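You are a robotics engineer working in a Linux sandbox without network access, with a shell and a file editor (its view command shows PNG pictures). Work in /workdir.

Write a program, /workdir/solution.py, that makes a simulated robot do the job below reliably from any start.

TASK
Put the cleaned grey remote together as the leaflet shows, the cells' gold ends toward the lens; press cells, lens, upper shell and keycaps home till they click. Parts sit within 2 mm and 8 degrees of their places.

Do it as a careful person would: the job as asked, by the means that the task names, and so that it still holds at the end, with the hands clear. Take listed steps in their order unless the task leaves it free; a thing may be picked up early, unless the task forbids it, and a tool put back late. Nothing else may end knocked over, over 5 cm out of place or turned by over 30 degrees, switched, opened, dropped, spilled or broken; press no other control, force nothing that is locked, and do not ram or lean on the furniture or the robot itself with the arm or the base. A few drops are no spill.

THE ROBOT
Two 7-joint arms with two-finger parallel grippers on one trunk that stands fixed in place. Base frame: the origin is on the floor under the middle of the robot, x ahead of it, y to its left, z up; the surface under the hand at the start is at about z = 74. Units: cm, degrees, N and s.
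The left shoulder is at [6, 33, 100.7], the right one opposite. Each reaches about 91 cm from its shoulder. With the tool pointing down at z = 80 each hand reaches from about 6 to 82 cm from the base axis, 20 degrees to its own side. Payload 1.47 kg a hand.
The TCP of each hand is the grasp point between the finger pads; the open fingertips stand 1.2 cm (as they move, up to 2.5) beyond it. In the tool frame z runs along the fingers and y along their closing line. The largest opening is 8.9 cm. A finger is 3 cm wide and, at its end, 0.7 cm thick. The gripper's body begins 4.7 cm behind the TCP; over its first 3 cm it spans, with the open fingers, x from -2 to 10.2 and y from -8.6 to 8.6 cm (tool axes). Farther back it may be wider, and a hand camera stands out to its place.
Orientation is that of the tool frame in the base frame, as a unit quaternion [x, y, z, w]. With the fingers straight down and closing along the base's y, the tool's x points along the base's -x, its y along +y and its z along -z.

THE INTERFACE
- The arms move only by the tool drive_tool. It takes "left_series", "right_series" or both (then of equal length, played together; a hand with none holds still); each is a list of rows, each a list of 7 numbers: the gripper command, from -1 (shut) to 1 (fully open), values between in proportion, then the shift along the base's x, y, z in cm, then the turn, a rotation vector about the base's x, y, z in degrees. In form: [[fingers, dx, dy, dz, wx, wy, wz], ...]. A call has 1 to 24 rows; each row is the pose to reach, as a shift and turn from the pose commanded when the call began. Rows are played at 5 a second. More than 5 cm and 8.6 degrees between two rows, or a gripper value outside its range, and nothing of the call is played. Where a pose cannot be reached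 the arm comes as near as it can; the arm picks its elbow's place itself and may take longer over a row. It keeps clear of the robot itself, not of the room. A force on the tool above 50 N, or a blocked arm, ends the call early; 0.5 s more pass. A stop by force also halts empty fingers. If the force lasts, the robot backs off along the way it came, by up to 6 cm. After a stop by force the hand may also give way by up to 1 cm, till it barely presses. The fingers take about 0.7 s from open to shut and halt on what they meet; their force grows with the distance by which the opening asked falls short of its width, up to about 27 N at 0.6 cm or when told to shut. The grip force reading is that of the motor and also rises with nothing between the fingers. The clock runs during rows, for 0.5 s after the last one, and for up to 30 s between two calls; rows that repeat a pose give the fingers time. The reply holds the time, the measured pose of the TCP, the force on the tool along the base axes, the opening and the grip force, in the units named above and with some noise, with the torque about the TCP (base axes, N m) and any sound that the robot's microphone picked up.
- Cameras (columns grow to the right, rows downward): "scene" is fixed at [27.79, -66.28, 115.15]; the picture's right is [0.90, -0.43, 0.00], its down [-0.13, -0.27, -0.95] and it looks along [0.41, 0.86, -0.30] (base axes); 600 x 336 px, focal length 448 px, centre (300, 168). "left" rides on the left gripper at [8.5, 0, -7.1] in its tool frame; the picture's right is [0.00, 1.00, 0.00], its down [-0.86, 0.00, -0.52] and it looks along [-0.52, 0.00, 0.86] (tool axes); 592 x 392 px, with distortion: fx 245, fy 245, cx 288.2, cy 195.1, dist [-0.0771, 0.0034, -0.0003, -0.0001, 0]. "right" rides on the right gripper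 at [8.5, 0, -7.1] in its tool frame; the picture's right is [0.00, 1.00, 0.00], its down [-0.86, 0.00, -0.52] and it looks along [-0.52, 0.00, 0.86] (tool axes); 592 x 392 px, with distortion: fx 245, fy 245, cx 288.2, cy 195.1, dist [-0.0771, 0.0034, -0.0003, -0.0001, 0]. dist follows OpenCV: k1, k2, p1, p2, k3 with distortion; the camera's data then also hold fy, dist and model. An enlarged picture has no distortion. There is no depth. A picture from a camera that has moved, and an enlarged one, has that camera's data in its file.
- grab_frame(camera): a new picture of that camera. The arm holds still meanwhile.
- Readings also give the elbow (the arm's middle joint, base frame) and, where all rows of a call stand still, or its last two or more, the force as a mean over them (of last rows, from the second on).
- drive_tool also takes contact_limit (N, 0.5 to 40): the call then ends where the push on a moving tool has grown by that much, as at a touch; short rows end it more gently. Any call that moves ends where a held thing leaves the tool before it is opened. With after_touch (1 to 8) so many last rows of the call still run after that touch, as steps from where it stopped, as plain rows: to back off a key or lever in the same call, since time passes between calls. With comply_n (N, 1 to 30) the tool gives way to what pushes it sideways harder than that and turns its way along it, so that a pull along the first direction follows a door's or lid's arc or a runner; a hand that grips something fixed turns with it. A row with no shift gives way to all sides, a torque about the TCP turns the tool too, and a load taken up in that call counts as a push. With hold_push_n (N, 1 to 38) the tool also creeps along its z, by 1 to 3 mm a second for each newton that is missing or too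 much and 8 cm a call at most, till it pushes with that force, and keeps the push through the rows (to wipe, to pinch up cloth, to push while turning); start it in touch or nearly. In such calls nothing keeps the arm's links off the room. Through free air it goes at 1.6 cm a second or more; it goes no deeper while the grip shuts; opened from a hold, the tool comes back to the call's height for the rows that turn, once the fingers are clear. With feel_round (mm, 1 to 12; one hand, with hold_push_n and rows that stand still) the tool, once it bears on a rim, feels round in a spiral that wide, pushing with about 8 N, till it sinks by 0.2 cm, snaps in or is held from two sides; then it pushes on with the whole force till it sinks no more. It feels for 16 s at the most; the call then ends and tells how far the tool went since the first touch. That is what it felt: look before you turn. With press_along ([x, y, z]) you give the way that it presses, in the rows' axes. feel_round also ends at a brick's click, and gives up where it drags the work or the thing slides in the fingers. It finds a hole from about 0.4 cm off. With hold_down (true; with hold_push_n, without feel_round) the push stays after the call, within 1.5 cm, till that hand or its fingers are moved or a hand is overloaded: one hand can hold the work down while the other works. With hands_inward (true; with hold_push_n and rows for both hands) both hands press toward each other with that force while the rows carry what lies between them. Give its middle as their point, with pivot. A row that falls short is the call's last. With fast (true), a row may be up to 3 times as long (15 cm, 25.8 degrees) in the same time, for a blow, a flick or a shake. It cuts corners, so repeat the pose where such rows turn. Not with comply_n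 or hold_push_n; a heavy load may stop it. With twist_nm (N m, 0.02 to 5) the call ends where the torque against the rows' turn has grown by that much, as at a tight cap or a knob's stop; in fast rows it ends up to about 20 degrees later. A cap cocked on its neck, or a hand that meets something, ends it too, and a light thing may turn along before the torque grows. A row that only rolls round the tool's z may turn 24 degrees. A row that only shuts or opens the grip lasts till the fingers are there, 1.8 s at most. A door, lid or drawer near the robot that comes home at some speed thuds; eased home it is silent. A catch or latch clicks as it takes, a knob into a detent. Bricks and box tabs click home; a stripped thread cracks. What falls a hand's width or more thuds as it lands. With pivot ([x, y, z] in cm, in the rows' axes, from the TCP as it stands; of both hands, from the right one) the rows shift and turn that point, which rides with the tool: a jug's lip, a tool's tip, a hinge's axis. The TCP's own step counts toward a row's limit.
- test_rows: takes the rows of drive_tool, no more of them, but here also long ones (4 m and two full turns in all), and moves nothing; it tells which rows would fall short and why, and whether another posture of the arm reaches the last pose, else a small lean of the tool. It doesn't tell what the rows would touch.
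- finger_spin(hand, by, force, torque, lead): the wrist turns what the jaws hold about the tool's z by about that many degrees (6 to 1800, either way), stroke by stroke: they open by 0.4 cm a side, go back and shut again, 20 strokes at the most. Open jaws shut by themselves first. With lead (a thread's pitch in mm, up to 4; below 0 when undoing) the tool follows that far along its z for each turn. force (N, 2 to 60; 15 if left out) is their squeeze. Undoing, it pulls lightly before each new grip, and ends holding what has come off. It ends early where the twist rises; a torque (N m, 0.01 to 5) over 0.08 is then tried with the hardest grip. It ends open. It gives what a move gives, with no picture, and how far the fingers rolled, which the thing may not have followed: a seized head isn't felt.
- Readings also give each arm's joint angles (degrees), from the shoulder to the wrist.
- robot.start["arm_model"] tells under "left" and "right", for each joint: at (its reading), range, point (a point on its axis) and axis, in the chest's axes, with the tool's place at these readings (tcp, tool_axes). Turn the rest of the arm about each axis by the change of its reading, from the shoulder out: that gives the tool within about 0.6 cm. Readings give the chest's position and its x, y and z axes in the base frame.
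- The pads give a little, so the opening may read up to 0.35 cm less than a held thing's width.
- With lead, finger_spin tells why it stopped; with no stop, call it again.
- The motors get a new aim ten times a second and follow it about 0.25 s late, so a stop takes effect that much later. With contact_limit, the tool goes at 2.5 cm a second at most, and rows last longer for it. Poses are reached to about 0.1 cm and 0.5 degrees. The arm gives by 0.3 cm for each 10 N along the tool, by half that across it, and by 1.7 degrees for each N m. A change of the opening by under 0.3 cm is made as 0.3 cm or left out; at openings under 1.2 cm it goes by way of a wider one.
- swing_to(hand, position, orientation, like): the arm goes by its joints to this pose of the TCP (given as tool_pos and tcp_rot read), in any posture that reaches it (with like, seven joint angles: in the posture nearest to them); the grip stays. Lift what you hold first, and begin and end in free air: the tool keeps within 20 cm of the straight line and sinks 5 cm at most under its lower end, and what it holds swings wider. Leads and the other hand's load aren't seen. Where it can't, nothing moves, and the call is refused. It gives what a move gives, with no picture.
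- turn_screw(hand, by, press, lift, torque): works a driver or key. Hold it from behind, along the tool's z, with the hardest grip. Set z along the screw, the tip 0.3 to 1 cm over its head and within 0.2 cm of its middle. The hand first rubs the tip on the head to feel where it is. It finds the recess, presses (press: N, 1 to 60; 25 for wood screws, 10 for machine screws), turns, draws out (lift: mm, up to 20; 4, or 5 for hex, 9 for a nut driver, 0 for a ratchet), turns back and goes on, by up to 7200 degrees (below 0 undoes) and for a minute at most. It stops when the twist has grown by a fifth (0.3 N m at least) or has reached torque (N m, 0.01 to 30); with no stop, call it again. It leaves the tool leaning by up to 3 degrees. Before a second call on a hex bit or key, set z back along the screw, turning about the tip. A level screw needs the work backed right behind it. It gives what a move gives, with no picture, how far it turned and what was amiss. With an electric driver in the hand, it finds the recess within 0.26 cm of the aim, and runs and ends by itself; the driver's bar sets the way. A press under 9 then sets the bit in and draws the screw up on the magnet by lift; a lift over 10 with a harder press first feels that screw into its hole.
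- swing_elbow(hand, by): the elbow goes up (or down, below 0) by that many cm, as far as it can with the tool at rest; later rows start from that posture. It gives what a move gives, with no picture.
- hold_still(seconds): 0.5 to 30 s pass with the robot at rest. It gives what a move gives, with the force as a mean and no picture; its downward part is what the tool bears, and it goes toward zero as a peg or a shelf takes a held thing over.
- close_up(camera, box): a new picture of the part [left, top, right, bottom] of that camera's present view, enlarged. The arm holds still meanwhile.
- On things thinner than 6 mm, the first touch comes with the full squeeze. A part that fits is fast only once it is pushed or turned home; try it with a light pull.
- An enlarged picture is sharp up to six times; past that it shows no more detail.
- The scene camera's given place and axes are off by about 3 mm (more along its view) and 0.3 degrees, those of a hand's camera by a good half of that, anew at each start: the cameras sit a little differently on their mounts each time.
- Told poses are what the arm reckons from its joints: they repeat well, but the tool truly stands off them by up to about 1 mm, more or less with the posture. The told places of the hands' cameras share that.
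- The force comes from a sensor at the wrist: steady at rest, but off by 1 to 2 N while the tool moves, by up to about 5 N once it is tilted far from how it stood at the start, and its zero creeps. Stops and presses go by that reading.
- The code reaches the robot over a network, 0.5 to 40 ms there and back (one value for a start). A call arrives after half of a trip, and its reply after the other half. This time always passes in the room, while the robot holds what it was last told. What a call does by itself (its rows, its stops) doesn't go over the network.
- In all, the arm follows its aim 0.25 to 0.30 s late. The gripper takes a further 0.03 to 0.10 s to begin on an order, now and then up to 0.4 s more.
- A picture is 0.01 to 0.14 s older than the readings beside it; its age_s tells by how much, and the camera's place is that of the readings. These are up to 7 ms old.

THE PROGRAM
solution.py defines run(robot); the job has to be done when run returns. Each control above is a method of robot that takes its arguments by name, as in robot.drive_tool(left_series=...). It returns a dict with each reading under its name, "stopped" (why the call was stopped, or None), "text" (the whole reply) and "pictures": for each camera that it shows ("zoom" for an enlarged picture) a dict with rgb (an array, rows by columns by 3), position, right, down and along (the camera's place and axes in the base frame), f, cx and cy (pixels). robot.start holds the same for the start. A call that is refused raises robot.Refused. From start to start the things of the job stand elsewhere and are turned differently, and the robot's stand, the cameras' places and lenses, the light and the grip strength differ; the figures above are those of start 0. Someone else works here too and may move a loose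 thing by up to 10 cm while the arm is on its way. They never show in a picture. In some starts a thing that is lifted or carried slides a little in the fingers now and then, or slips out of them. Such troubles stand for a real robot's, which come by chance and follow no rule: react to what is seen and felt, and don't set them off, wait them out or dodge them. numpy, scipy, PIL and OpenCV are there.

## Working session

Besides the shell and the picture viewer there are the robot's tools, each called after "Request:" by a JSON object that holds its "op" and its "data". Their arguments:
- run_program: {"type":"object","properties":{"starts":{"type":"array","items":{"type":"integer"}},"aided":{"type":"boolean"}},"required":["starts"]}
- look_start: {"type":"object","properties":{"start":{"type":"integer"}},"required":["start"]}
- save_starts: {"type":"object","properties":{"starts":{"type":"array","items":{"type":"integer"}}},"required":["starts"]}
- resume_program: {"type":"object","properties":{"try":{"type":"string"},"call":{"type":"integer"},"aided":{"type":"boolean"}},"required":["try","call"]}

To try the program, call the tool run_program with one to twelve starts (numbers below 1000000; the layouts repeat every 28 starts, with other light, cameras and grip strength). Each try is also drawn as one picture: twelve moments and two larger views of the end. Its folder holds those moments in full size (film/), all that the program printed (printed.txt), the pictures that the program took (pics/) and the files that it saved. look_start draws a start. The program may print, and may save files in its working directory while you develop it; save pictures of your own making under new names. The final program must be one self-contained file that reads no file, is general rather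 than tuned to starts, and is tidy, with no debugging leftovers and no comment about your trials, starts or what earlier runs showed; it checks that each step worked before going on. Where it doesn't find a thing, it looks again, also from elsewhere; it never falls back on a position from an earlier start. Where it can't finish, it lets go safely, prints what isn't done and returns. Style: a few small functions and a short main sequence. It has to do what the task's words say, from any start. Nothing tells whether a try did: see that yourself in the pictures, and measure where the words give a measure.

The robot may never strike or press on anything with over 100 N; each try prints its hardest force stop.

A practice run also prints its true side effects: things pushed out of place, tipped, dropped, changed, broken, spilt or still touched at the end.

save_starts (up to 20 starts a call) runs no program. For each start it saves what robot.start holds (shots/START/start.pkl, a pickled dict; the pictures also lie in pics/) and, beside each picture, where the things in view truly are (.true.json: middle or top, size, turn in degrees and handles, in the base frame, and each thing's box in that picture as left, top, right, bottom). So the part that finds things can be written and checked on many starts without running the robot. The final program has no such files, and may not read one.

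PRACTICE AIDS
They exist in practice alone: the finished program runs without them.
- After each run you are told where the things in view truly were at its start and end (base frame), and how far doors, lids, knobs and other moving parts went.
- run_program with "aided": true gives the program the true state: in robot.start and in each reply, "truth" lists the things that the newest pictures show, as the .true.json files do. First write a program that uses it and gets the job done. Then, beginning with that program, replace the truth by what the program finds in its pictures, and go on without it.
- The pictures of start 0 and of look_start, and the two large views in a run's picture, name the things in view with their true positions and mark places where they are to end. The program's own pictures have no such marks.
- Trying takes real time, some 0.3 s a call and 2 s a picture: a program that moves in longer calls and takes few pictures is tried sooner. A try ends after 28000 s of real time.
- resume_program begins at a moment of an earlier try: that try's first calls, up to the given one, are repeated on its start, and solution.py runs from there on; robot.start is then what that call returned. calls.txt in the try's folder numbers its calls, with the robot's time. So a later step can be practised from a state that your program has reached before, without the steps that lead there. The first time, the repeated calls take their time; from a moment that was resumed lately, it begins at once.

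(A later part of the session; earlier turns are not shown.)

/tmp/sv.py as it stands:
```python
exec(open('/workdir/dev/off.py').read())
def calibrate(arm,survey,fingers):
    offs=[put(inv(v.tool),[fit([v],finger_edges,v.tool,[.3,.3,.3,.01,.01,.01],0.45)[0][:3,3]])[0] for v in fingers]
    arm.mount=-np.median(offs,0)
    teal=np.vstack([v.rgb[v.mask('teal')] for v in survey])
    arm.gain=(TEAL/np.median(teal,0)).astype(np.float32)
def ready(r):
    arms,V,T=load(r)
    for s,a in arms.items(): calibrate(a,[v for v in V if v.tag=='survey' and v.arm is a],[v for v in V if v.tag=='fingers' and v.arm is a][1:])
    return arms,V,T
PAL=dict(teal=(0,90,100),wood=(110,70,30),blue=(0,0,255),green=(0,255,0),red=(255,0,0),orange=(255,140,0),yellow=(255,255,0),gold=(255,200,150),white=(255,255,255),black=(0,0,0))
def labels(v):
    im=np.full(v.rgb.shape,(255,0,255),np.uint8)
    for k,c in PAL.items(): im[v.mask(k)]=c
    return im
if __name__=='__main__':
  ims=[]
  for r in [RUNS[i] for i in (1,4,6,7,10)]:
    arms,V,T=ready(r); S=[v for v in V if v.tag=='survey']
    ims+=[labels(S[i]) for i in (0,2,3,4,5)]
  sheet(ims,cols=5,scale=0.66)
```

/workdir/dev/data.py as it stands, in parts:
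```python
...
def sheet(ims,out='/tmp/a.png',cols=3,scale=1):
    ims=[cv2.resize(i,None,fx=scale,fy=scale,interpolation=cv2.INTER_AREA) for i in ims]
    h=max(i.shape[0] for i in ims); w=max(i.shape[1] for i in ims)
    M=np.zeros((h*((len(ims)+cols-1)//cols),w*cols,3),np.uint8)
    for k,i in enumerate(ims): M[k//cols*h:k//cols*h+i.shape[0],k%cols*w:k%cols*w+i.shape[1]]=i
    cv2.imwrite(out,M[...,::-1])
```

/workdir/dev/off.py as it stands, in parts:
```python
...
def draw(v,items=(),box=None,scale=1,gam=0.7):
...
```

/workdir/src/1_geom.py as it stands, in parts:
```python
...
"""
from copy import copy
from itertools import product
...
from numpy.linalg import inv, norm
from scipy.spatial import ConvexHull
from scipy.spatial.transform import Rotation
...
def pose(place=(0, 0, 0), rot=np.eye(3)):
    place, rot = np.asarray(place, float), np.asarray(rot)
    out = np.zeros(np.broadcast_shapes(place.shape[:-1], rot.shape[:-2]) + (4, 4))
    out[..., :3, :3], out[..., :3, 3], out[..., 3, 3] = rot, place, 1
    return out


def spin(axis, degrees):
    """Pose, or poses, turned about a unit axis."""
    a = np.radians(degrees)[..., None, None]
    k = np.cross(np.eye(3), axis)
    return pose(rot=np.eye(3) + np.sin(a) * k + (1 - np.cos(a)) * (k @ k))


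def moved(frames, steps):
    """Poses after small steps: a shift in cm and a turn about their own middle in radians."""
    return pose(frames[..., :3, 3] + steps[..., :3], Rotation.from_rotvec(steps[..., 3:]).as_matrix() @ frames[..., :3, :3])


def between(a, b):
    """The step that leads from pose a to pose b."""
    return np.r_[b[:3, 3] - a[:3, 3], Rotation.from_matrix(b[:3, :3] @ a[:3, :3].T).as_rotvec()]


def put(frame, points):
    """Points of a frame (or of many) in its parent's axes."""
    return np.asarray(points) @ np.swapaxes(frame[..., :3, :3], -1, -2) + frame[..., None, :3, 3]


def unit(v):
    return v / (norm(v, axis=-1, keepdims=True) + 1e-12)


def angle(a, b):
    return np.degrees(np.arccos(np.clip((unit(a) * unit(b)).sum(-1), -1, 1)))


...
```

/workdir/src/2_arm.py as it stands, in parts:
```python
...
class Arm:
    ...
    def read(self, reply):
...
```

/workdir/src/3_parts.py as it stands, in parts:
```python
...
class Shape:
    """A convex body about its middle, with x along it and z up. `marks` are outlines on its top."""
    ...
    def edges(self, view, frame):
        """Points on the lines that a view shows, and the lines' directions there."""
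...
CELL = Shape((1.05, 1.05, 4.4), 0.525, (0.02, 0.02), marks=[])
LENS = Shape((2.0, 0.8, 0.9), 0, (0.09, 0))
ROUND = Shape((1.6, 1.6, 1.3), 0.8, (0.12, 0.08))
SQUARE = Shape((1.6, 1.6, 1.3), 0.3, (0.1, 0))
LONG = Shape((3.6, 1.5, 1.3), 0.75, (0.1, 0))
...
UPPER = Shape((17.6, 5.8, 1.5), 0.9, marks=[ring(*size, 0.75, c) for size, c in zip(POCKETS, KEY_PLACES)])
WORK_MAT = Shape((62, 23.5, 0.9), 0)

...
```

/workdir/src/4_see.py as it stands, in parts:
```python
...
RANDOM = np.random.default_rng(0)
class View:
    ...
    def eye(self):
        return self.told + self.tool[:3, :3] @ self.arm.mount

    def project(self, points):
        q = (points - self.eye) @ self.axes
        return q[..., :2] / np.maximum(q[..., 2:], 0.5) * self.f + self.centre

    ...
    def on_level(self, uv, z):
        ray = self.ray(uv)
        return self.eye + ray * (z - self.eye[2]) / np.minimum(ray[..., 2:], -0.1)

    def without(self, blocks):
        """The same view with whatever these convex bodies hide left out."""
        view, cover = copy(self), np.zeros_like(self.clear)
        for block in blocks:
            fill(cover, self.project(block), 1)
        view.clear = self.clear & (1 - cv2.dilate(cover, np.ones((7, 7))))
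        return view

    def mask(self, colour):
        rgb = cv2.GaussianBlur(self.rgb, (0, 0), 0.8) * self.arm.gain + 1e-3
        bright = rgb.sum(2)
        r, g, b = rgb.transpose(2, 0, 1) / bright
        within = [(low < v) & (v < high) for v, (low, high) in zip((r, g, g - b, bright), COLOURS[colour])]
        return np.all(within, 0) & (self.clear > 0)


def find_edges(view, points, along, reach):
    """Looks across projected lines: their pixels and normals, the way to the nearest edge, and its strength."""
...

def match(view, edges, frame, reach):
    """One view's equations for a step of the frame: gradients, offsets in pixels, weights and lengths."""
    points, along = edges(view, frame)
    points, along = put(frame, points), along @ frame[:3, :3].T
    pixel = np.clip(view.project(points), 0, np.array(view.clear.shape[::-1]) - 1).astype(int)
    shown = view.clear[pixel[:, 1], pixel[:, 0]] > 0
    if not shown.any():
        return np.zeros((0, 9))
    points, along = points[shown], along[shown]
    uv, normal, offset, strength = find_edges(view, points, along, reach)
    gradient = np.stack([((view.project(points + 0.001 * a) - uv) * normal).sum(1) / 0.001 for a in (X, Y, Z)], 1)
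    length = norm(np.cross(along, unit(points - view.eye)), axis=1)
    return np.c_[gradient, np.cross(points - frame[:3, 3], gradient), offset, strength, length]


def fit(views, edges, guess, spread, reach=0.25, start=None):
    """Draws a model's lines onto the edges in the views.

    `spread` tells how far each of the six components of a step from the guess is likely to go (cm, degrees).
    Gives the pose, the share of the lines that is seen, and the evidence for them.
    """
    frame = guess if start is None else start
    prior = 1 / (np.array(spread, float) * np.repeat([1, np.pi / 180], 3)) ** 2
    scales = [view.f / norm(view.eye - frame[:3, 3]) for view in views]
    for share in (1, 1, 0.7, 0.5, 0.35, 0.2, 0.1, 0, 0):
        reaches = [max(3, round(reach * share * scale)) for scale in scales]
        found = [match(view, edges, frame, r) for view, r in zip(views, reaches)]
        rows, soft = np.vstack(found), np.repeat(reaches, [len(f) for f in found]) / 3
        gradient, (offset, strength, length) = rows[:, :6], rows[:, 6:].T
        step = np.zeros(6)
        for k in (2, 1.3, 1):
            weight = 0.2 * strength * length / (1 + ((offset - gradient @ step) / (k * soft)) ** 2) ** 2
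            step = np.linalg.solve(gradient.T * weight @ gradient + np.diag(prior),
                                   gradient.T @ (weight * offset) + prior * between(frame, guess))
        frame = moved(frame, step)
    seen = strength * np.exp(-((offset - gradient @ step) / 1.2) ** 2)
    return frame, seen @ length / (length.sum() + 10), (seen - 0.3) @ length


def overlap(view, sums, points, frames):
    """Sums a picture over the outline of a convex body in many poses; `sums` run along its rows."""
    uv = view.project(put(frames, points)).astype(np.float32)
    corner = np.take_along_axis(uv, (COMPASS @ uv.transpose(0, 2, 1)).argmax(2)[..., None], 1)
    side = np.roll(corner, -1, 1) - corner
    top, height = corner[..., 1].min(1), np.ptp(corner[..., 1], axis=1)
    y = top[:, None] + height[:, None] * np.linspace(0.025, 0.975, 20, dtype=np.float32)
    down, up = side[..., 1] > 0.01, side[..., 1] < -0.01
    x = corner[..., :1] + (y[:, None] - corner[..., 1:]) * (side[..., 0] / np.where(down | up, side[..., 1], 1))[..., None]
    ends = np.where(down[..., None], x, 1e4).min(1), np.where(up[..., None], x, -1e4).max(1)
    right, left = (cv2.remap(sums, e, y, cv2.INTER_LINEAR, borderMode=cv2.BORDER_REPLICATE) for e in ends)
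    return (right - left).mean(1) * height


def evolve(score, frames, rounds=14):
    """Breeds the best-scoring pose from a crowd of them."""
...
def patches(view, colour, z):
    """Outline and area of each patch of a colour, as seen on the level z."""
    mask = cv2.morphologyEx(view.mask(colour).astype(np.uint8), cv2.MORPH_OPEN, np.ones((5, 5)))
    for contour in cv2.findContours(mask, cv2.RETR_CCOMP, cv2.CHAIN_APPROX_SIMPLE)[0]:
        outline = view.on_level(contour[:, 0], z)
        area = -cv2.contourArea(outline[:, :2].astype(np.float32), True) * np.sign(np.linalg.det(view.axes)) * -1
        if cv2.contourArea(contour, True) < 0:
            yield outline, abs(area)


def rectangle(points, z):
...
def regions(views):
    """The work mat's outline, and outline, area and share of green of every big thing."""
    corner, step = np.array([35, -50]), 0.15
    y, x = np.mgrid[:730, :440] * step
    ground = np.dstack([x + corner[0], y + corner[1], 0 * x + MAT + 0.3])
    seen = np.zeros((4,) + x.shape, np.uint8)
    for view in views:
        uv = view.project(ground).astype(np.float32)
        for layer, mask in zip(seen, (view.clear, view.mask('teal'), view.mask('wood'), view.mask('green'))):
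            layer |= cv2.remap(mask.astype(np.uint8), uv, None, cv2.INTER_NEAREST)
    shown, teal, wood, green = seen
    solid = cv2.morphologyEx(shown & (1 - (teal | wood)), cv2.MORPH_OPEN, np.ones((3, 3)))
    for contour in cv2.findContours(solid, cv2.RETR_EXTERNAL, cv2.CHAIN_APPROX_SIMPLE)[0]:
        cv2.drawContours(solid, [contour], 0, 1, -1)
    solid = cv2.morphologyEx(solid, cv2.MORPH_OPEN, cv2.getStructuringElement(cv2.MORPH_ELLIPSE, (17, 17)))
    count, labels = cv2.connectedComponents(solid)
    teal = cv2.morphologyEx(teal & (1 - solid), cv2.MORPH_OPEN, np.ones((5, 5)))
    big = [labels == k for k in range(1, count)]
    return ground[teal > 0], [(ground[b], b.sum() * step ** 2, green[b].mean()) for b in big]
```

```bash
cd /workdir && python3 - <<'E'
s=open('src/3_parts.py').read()
s=s.replace("Shape((62, 23.5, 0.9), 0)","Shape((62, 24, 0.9), 0)")
open('src/3_parts.py','w').write(s)
s=open('src/4_see.py').read()
s=s.replace('''        outline = view.on_level(contour[:, 0], z)
        area = -cv2.contourArea(outline[:, :2].astype(np.float32), True) * np.sign(np.linalg.det(view.axes)) * -1
        if cv2.contourArea(contour, True) < 0:
            yield outline, abs(area)
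''','''        if cv2.contourArea(contour, True) < 0:
            outline = view.on_level(contour[:, 0], z)
            yield outline, cv2.contourArea(outline[:, :2].astype(np.float32))
''').replace("cv2.RETR_CCOMP, cv2.CHAIN_APPROX_SIMPLE","cv2.RETR_CCOMP, cv2.CHAIN_APPROX_NONE")
s=s.replace('''    teal = cv2.morphologyEx(teal & (1 - solid), cv2.MORPH_OPEN, np.ones((5, 5)))
''','''    teal = cv2.morphologyEx(teal, cv2.MORPH_OPEN, np.ones((19, 19)))
''')
s+='''

def middle(views, colour, near):
    """Where the lines of sight through the nearest patch of a colour meet."""
    a, b = np.diag([1e-4, 1e-4, 0.01]), np.array([1e-4, 1e-4, 0.01]) * near
    for view in views:
        centres = [outline.mean(0) for outline, area in patches(view, colour, near[2]) if 0.25 < area < 15]
        if centres:
            ray = unit(min(centres, key=lambda c: norm(c - near)) - view.eye)
            a, b = a + np.eye(3) - np.outer(ray, ray), b + view.eye - ray * (ray @ view.eye)
    return np.linalg.solve(a, b)


def colour_score(shape, colour, views, near):
    """A function that tells how well poses of a part cover its colours in the views, in square cm."""
    paint = [(colour, shape.points)]
    if shape is CELL:
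        paint = [('gold', np.maximum(shape.points, [-9, -9, 0.75])), ('black', np.minimum(shape.points, [9, 9, 0.75]))]
    layers = [(view, np.cumsum(view.mask(c) - 0.3 * view.clear, 1, np.float32), points,
               (norm(view.eye - near) / view.f) ** 2 / len(views)) for view in views for c, points in paint]
    return lambda frames: sum(scale * overlap(view, sums, points, frames) for view, sums, points, scale in layers)


def locate(shape, colour, views, near):
    """Poses that a small part may have, the likeliest first, each with its evidence and the share of it seen."""
    centre, score = middle(views, colour, near), colour_score(shape, colour, views, near)
    rough = []
    for attitude in (np.eye(4), spin(X, 90), spin(Y, 90)):
        lean = RANDOM.normal(size=(300, 6)) * [0.15, 0.15, 0.15, 0.4, 0.4, 0] * RANDOM.random((300, 1))
        frames = moved(pose(centre) @ spin(Z, RANDOM.uniform(0, 360, 300)) @ attitude, lean)
        rough.append(evolve(score, frames @ pose([0, 0, -1.5 * (shape is CELL)])))
    best = max(value for _, value in rough)
    found = []
    for frame in [frame for frame, value in rough if value >= best - 0.15 * abs(best)]:
        for roll in {CELL: [0], LENS: [0, 90, 180, 270]}.get(shape, [0, 180]):
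            start = frame @ spin(X, roll)
            for reach in (0.16, 0.07):
                start, share, evidence = fit(views, shape.edges, start, [0.2] * 3 + [8] * 3, reach)
            found.append((evidence, share, start, score(start[None])[0]))
    return sorted(found, key=lambda f: -f[0])
'''
open('src/4_see.py','w').write(s)
E
cat > /tmp/loc.py <<'E'
__name__='x'; exec(open('/tmp/sv.py').read())
def kind(n):
    if 'cell' in n: return CELL,'gold'
    if 'lens' in n: return LENS,'red'
    w=n.split(); return {'round':ROUND,'square':SQUARE,'long':LONG}[w[0]],w[1]
def cases(pat):
  for r in RUNS:
    arms,V,T=ready(r); C=[v for v in V if v.tag not in('survey','fingers')]
    for a,b in zip(C[::2],C[1::2]):
        if pat not in a.tag or a.tag.split()[-1] in('lower','shell','board','mat'): continue
        t=[t for t in T if t['name']==a.tag and np.allclose(t['centre'],a.point)][0]
        yield r[-2:],t,[v.without(v.fingers) for v in (a,b)]
def tilt(f): return angle(f[:3,2],Z)
if len(sys.argv)>1 and sys.argv[0].endswith('loc.py'):
  ims=[]
  for r,t,vs in cases(sys.argv[1]):
    sh,col=kind(t['name']); t0=time.time(); F=locate(sh,col,vs,np.array(t['centre'])+[.3,-.3,0]); ev,q,f,cs=F[0]
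    oth=[(round(e),round(tilt(g))) for e,_,g,_ in F if angle(g[:3,2],f[:3,2])>30]
    print(r,t['name'][:12],'tilt',t['tilt'],round(tilt(f)),'d',(f[:3,3]-t['centre']).round(2),'ev %.0f q %.2f cs %.2f'%(ev,q,cs),oth[:2],'%.1fs'%(time.time()-t0))
    ims+=[draw(v,[(sh.edges,f)],(f[:3,3],240 if sh in (CELL,LONG) else 160),1.3 if sh in (CELL,LONG) else 1.5) for v in vs]
  sheet(ims[:24],cols=6,scale=320/ims[0].shape[0])
E
python3 /tmp/loc.py lens
```

```text
30 dark red len tilt 0 180 d [ 0.05 -0.05  0.2 ] ev 112 q 0.53 cs 2.83 [(112, 3), (112, 3)] 0.5s
31 dark red len tilt 180 71 d [ 0.05 -0.05 -0.09] ev 90 q 0.54 cs 1.59 [(84, 73), (70, 166)] 0.5s
36 dark red len tilt 0 2 d [-0.01  0.05  0.01] ev 85 q 0.56 cs 2.11 [(67, 178), (61, 177)] 0.5s
38 dark red len tilt 0 4 d [ 0.09 -0.01 -0.11] ev 77 q 0.53 cs 1.45 [(71, 94), (70, 94)] 0.4s
39 dark red len tilt 90 90 d [ 0.11 -0.48 -0.33] ev 74 q 0.54 cs 0.66 [(58, 91), (54, 74)] 0.5s
41 dark red len tilt 48 49 d [-0.12 -0.07 -0.28] ev 109 q 0.65 cs 1.64 [(102, 130), (84, 133)] 0.5s
43 dark red len tilt 90 130 d [-0.3  -0.82 -0.85] ev 8 q 0.31 cs 0.27 [(6, 54), (5, 52)] 0.4s
45 dark red len tilt 51 94 d [-0.02 -0.2  -0.14] ev 91 q 0.54 cs 1.05 [(86, 86), (71, 128)] 0.5s
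46 dark red len tilt 90 89 d [-0.01 -0.17 -0.28] ev 141 q 0.68 cs 1.99 [(106, 164), (106, 91)] 0.5s
49 dark red len tilt 47 131 d [ 0.07 -0.12  0.01] ev 95 q 0.53 cs 1.53 [(95, 51), (94, 51)] 0.5s
51 dark red len tilt 90 162 d [ 0.1  -0.04  0.25] ev 98 q 0.49 cs 2.02 [(91, 90), (81, 93)] 0.5s
54 dark red len tilt 0 94 d [0.06 0.11 0.1 ] ev 97 q 0.54 cs 1.74 [(95, 179), (95, 179)] 0.5s
56 dark red len tilt 0 1 d [ 0.07 -0.17 -0.15] ev 118 q 0.67 cs 1.88 [(109, 176), (100, 88)] 0.5s
```

View /tmp/a.png

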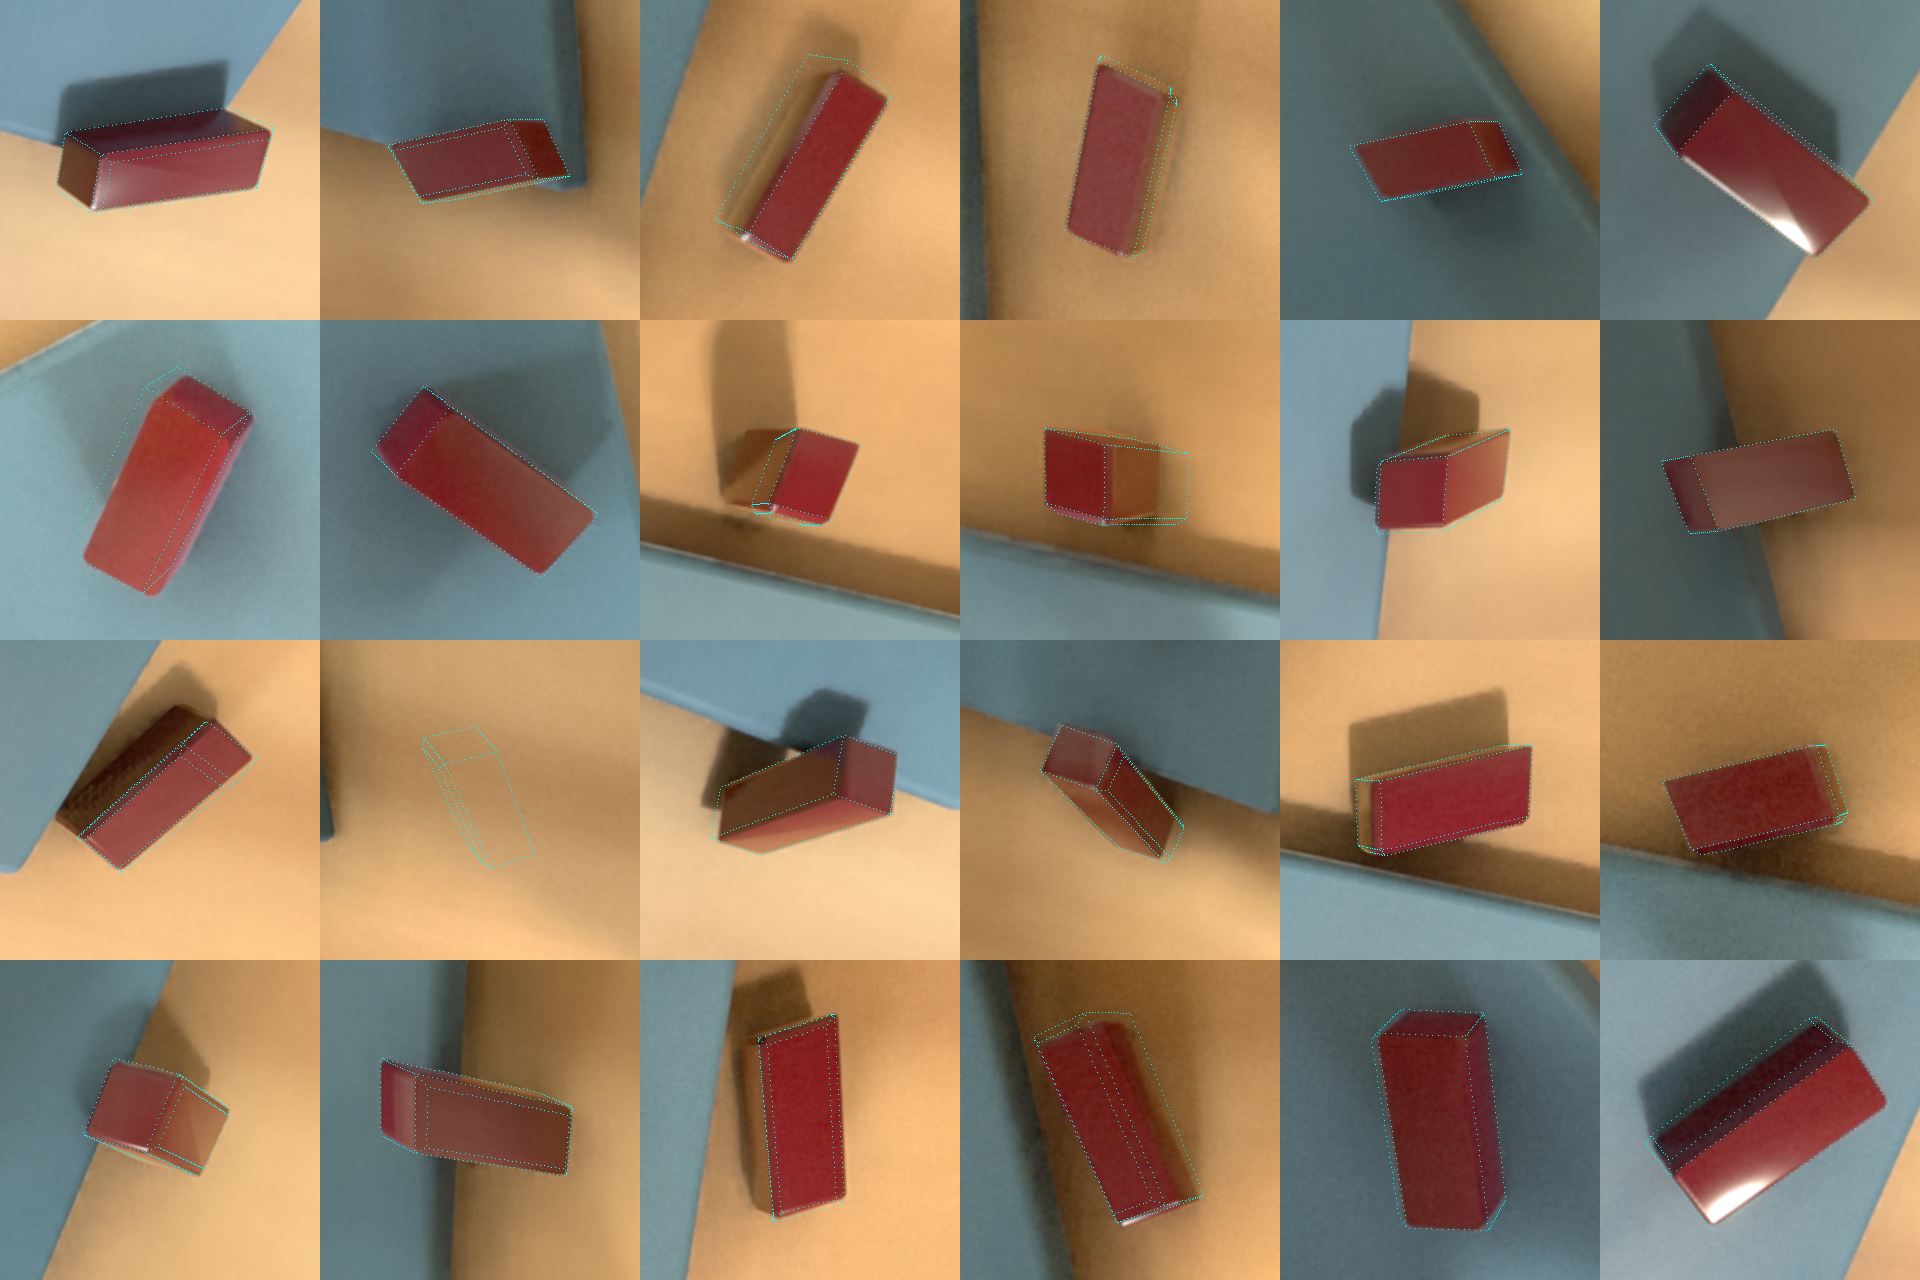

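```bash
cd /workdir && python3 - <<'E'
s=open('src/4_see.py').read()
a=s.index('def match('); b=s.index('def overlap(')
s=s[:a]+'''def match(view, edges, frame, reach):
    """Per point of a model's lines: how a step of the frame and a shift of the picture move it across
    its line, the way to the edge (pixels), that edge's strength, and the length that the point stands for."""
    points, along = edges(view, frame)
    points, along = put(frame, points), along @ frame[:3, :3].T
    pixel = np.clip(view.project(points), 0, np.array(view.clear.shape[::-1]) - 1).astype(int)
    shown = view.clear[pixel[:, 1], pixel[:, 0]] > 0
    if not shown.any():
        return np.zeros((0, 11))
    points, along = points[shown], along[shown]
    uv, normal, offset, strength = find_edges(view, points, along, reach)
    gradient = np.stack([((view.project(points + 0.001 * a) - uv) * normal).sum(1) / 0.001 for a in (X, Y, Z)], 1)
    length = norm(np.cross(along, unit(points - view.eye)), axis=1)
    return np.c_[gradient, np.cross(points - frame[:3, 3], gradient), normal, offset, strength, length]


Fit = namedtuple('Fit', 'pose share evidence shifts')


def fit(views, edges, guess, spread, reaches=(0.25,), start=None):
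    """Draws a model's lines onto the edges in the views, from up to `reach` cm away.

    `spread` tells how far the pose is likely to be from the guess (three shifts, three turns).
    Several views may each be a little out of place, as the arms are.
    """
    frame, n = guess if start is None else start, len(views)
    scales = np.array([view.f / norm(view.eye - frame[:3, 3]) for view in views])
    prior = np.r_[spread[:3], np.radians(spread[3:]), np.repeat(scales * (0.05 if n > 1 else 1e-4), 2)] ** -2.0
    shifts = np.zeros((n, 2))
    for reach in np.outer(reaches, [1, 1, 0.7, 0.5, 0.3, 0.15, 0, 0]).ravel():
        pixels = np.maximum(3, np.round(reach * scales))
        found = [match(view.shifted(s), edges, frame, r) for view, s, r in zip(views, shifts, pixels)]
        offset, strength, length = np.vstack(found)[:, 8:].T
        gradient = np.c_[np.vstack(found)[:, :6], block_diag(*[f[:, 6:8] for f in found])]
        soft, step = np.repeat(pixels, [len(f) for f in found]) / 3, np.zeros(6 + 2 * n)
        for k in (2, 1.3, 1):
            weight = 0.2 * strength * length / (1 + ((offset - gradient @ step) / (k * soft)) ** 2) ** 2
            step = np.linalg.solve(gradient.T * weight @ gradient + np.diag(prior), gradient.T @ (weight * offset)
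                                   + prior * np.r_[between(frame, guess), -shifts.ravel()])
        frame, shifts = moved(frame, step[:6]), shifts + step[6:].reshape(n, 2)
    seen = strength * np.exp(-((offset - gradient @ step) / 1.2) ** 2)
    return Fit(frame, seen @ length / (length.sum() + 10), (seen - 0.3) @ length, shifts)


'''+s[b:]
s=s.replace('''    def without(self''','''    def shifted(self, pixels):
        view = copy(self)
        view.centre = self.centre + pixels
        return view

    def without(self''')
a=s.index("            start = frame @ spin(X, roll)")
s=s[:a]+'''            found.append(fit(views, shape.edges, frame @ spin(X, roll), [0.2] * 3 + [8] * 3, (0.18, 0.08)))
    return sorted(found, key=lambda f: -f.evidence)
'''
open('src/4_see.py','w').write(s)
s=open('src/1_geom.py').read()
s=s.replace("from copy import copy","from collections import namedtuple\nfrom copy import copy").replace("from scipy.spatial import C","from scipy.linalg import block_diag\nfrom scipy.spatial import C")
open('src/1_geom.py','w').write(s)
s=open('/tmp/sv.py').read().replace("0.45)[0]","(0.45,))[0]"); open('/tmp/sv.py','w').write(s)
s=open('/tmp/loc.py').read()
s=s.replace("ev,q,f,cs=F[0]","f,q,ev,shf=F[0]; cs=abs(shf).max()").replace("for e,_,g,_ in F","for g,_,e,_ in F").replace("draw(v,[","draw(v.shifted(s_),[").replace("for v in vs]\n  sheet","for v,s_ in zip(vs,shf)]\n  sheet")
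open('/tmp/loc.py','w').write(s)
E
python3 /tmp/loc.py green; python3 /tmp/loc.py white | awk '$4!=0 || $5>3'; python3 /tmp/loc.py lens
```

```text
30 long green k tilt 180 12 d [ 0.06 -0.15  0.17] ev 63 q 0.46 cs 1.14 [(62, 166), (28, 93)] 0.4s
31 long green k tilt 90 90 d [-0.03 -0.23 -0.24] ev 149 q 0.65 cs 4.04 [(95, 91), (31, 174)] 0.4s
36 long green k tilt 0 2 d [ 0.01 -0.04 -0.04] ev 127 q 0.68 cs 1.05 [(82, 179), (34, 77)] 0.3s
38 long green k tilt 90 90 d [ 0.03 -0.05 -0.06] ev 209 q 0.79 cs 1.04 [(126, 91), (51, 10)] 0.4s
39 long green k tilt 29 29 d [ 0.08 -0.1  -0.09] ev 127 q 0.71 cs 1.19 [(72, 151), (72, 151)] 0.4s
41 long green k tilt 0 1 d [-0.14 -0.03 -0.17] ev 132 q 0.66 cs 3.61 [(110, 179), (109, 179)] 0.4s
43 long green k tilt 0 2 d [ 0.04  0.03 -0.09] ev 151 q 0.71 cs 2.66 [(108, 178), (95, 179)] 0.4s
45 long green k tilt 0 1 d [-0.05 -0.11 -0.24] ev 152 q 0.67 cs 3.79 [(93, 179), (92, 179)] 0.4s
46 long green k tilt 0 179 d [-0.11 -0.05  0.03] ev 181 q 0.59 cs 2.72 [(169, 2), (156, 2)] 0.4s
49 long green k tilt 25 155 d [-0.02 -0.02  0.01] ev 174 q 0.62 cs 2.89 [(170, 25), (170, 25)] 0.4s
51 long green k tilt 0 1 d [-0.05 -0.04  0.07] ev 162 q 0.71 cs 3.58 [(146, 179), (71, 168)] 0.4s
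54 long green k tilt 0 1 d [-0.03  0.02  0.02] ev 184 q 0.77 cs 2.57 [(140, 179), (66, 168)] 0.4s
56 long green k tilt 0 1 d [ 0.05 -0.05 -0.01] ev 126 q 0.61 cs 3.23 [(113, 179), (-19, 150)] 0.4s
30 round white  tilt 90 90 d [ 0.03 -0.06  0.25] ev 183 q 0.74 cs 1.73 [(140, 91), (138, 91)] 0.4s
30 round white  tilt 0 0 d [ 0.09 -0.03  0.27] ev 233 q 0.80 cs 3.18 [(169, 180), (-20, 93)] 0.4s
31 round white  tilt 0 0 d [ 0.01 -0.04  0.21] ev 206 q 0.73 cs 3.97 [(167, 180), (-22, 84)] 0.4s
31 round white  tilt 0 0 d [-0.02 -0.02  0.17] ev 189 q 0.70 cs 5.29 [(134, 180), (-11, 97)] 0.4s
36 round white  tilt 0 0 d [0.04 0.03 0.14] ev 207 q 0.74 cs 4.57 [(160, 180), (-38, 90)] 0.4s
36 round white  tilt 0 0 d [ 0.04 -0.01  0.15] ev 221 q 0.77 cs 4.18 [(164, 180), (164, 180)] 0.4s
38 round white  tilt 0 0 d [ 0.04 -0.08  0.04] ev 212 q 0.75 cs 3.27 [(135, 180), (18, 91)] 0.4s
38 round white  tilt 0 0 d [ 0.1  -0.06  0.07] ev 232 q 0.79 cs 6.46 [(158, 180), (-10, 87)] 0.4s
39 round white  tilt 0 0 d [ 0.12 -0.06  0.12] ev 233 q 0.79 cs 7.01 [(157, 180), (-8, 97)] 0.4s
39 round white  tilt 0 0 d [ 0.11 -0.06  0.13] ev 218 q 0.76 cs 6.97 [(153, 180), (-14, 88)] 0.4s
41 round white  tilt 90 90 d [-0.04 -0.07 -0.11] ev 181 q 0.75 cs 1.52 [(151, 90), (151, 90)] 0.4s
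41 round white  tilt 0 0 d [-0.07 -0.07  0.02] ev 218 q 0.76 cs 4.47 [(149, 180), (-11, 105)] 0.4s
43 round white  tilt 180 180 d [ 0.   -0.13  0.08] ev 184 q 0.69 cs 6.62 [(163, 0), (8, 82)] 0.4s
43 round white  tilt 0 0 d [ 0.1  -0.01  0.14] ev 254 q 0.84 cs 3.38 [(175, 180), (-23, 87)] 0.4s
45 round white  tilt 0 0 d [ 0.01 -0.1   0.04] ev 205 q 0.73 cs 3.21 [(145, 180), (-30, 85)] 0.4s
45 round white  tilt 0 0 d [ 0.04 -0.1   0.02] ev 198 q 0.72 cs 5.19 [(150, 180), (-23, 90)] 0.4s
46 round white  tilt 0 0 d [-0.01 -0.13  0.15] ev 246 q 0.82 cs 1.79 [(170, 180), (-3, 96)] 0.4s
46 round white  tilt 0 0 d [ 0.01 -0.04  0.15] ev 243 q 0.82 cs 1.61 [(174, 180), (-8, 83)] 0.4s
49 round white  tilt 0 0 d [ 0.06 -0.05  0.12] ev 243 q 0.83 cs 3.95 [(166, 180), (53, 85)] 0.4s
49 round white  tilt 0 0 d [ 0.08 -0.11  0.15] ev 261 q 0.85 cs 7.15 [(163, 180), (-2, 88)] 0.4s
51 round white  tilt 0 6 d [ 0.06 -0.14  0.12] ev 117 q 0.54 cs 0.75 [(69, 173), (14, 104)] 0.4s
51 round white  tilt 0 0 d [0.09 0.03 0.3 ] ev 251 q 0.83 cs 4.74 [(170, 179), (-1, 97)] 0.4s
54 round white  tilt 0 0 d [0.02 0.08 0.13] ev 225 q 0.78 cs 5.00 [(159, 180), (-6, 99)] 0.4s
54 round white  tilt 0 0 d [0.01 0.06 0.21] ev 241 q 0.81 cs 1.84 [(165, 180), (-9, 100)] 0.4s
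56 round white  tilt 0 0 d [ 0.09 -0.03  0.22] ev 238 q 0.80 cs 1.86 [(176, 180), (-19, 85)] 0.4s
56 round white  tilt 0 0 d [ 0.09 -0.05  0.19] ev 244 q 0.82 cs 2.08 [(181, 180), (-23, 89)] 0.5s
30 dark red len tilt 0 178 d [ 0.05 -0.04  0.16] ev 139 q 0.58 cs 1.74 [(125, 3), (125, 3)] 0.5s
31 dark red len tilt 180 71 d [ 0.02 -0.04 -0.09] ev 102 q 0.57 cs 1.87 [(88, 164), (85, 73)] 0.5s
36 dark red len tilt 0 2 d [-0.01  0.02 -0.07] ev 105 q 0.62 cs 1.49 [(82, 180), (82, 177)] 0.5s
38 dark red len tilt 0 0 d [ 0.05 -0.03 -0.18] ev 135 q 0.71 cs 5.05 [(111, 180), (97, 176)] 0.4s
39 dark red len tilt 90 89 d [ 0.13 -0.47 -0.37] ev 76 q 0.55 cs 0.64 [(64, 74), (45, 106)] 0.5s
41 dark red len tilt 48 49 d [-0.11 -0.07 -0.32] ev 129 q 0.78 cs 1.46 [(100, 130), (100, 130)] 0.6s
43 dark red len tilt 90 130 d [-0.3  -0.83 -0.86] ev 8 q 0.31 cs 0.11 [(6, 53), (5, 53)] 0.4s
45 dark red len tilt 51 51 d [ 0.03 -0.14 -0.14] ev 80 q 0.51 cs 0.39 [(75, 128), (65, 103)] 0.5s
46 dark red len tilt 90 91 d [-0.03 -0.18 -0.35] ev 158 q 0.69 cs 1.77 [(112, 90), (91, 90)] 0.5s
49 dark red len tilt 47 48 d [ 0.07 -0.07 -0.05] ev 119 q 0.68 cs 1.04 [(99, 131), (98, 131)] 0.5s
51 dark red len tilt 90 90 d [0.06 0.02 0.03] ev 126 q 0.60 cs 2.76 [(105, 107), (102, 162)] 0.5s
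54 dark red len tilt 0 179 d [0.   0.07 0.06] ev 129 q 0.56 cs 3.62 [(125, 1), (125, 1)] 0.6s
56 dark red len tilt 0 1 d [ 0.07 -0.18 -0.15] ev 143 q 0.78 cs 1.72 [(119, 88), (118, 88)] 0.5s
```

View /tmp/a.png

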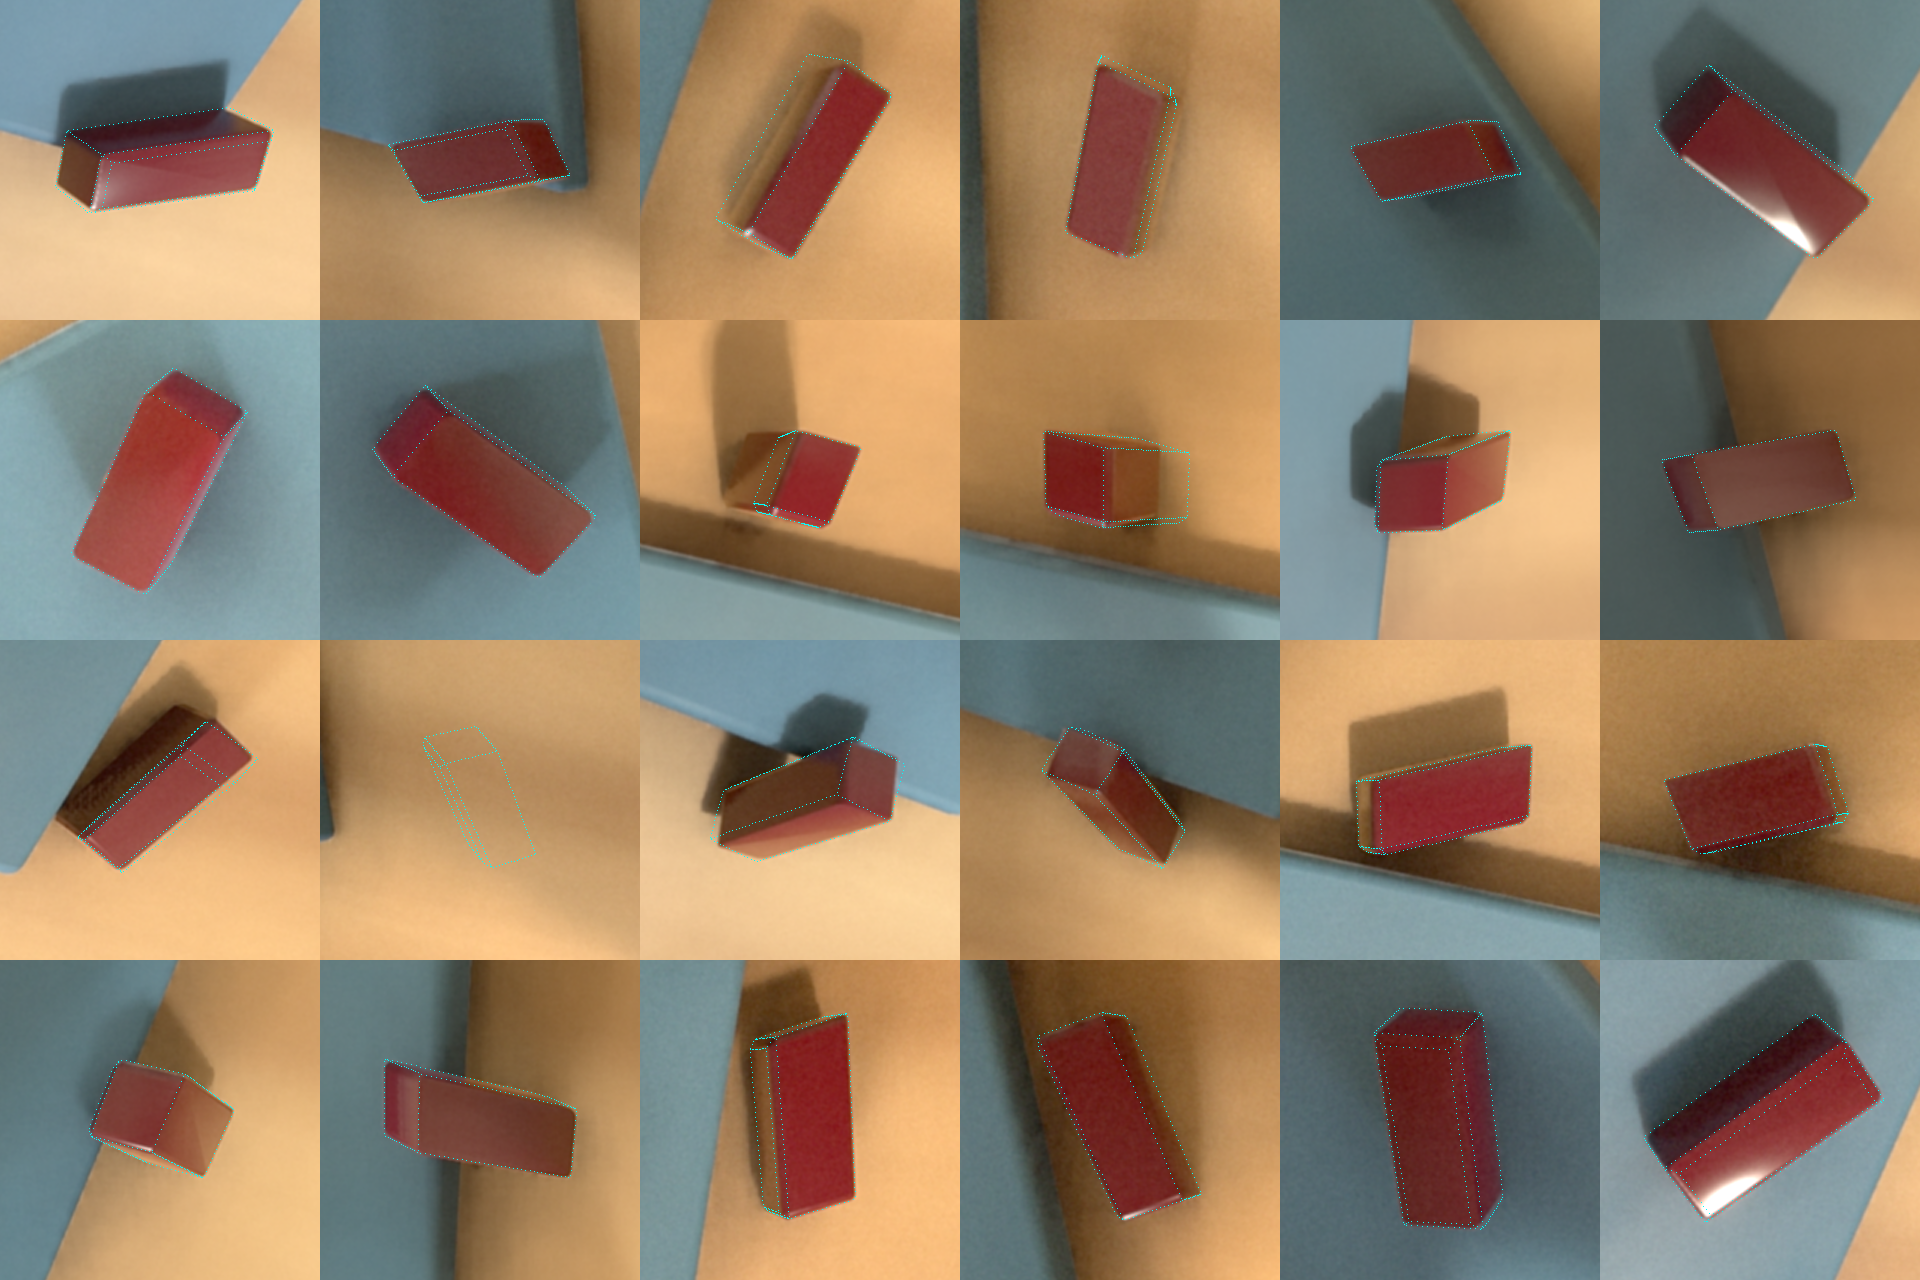

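```bash
cd /workdir && cat > /tmp/z.py <<'E'
exec(open('/tmp/loc.py').read().split('if len(sys.argv)')[0])
ims=[]
for pat,runs in (('lens',('31','46','54')),('green',('30','31','46'))):
  for r,t,vs in cases(pat):
    if r in runs:
        for v in vs: ims.append(draw(v,[],(np.array(t['centre']),240),3.2 if pat=='lens' else 1.7,0.6))
sheet(ims,cols=4)
E
python3 /tmp/z.py
```

```text
(no output)
```

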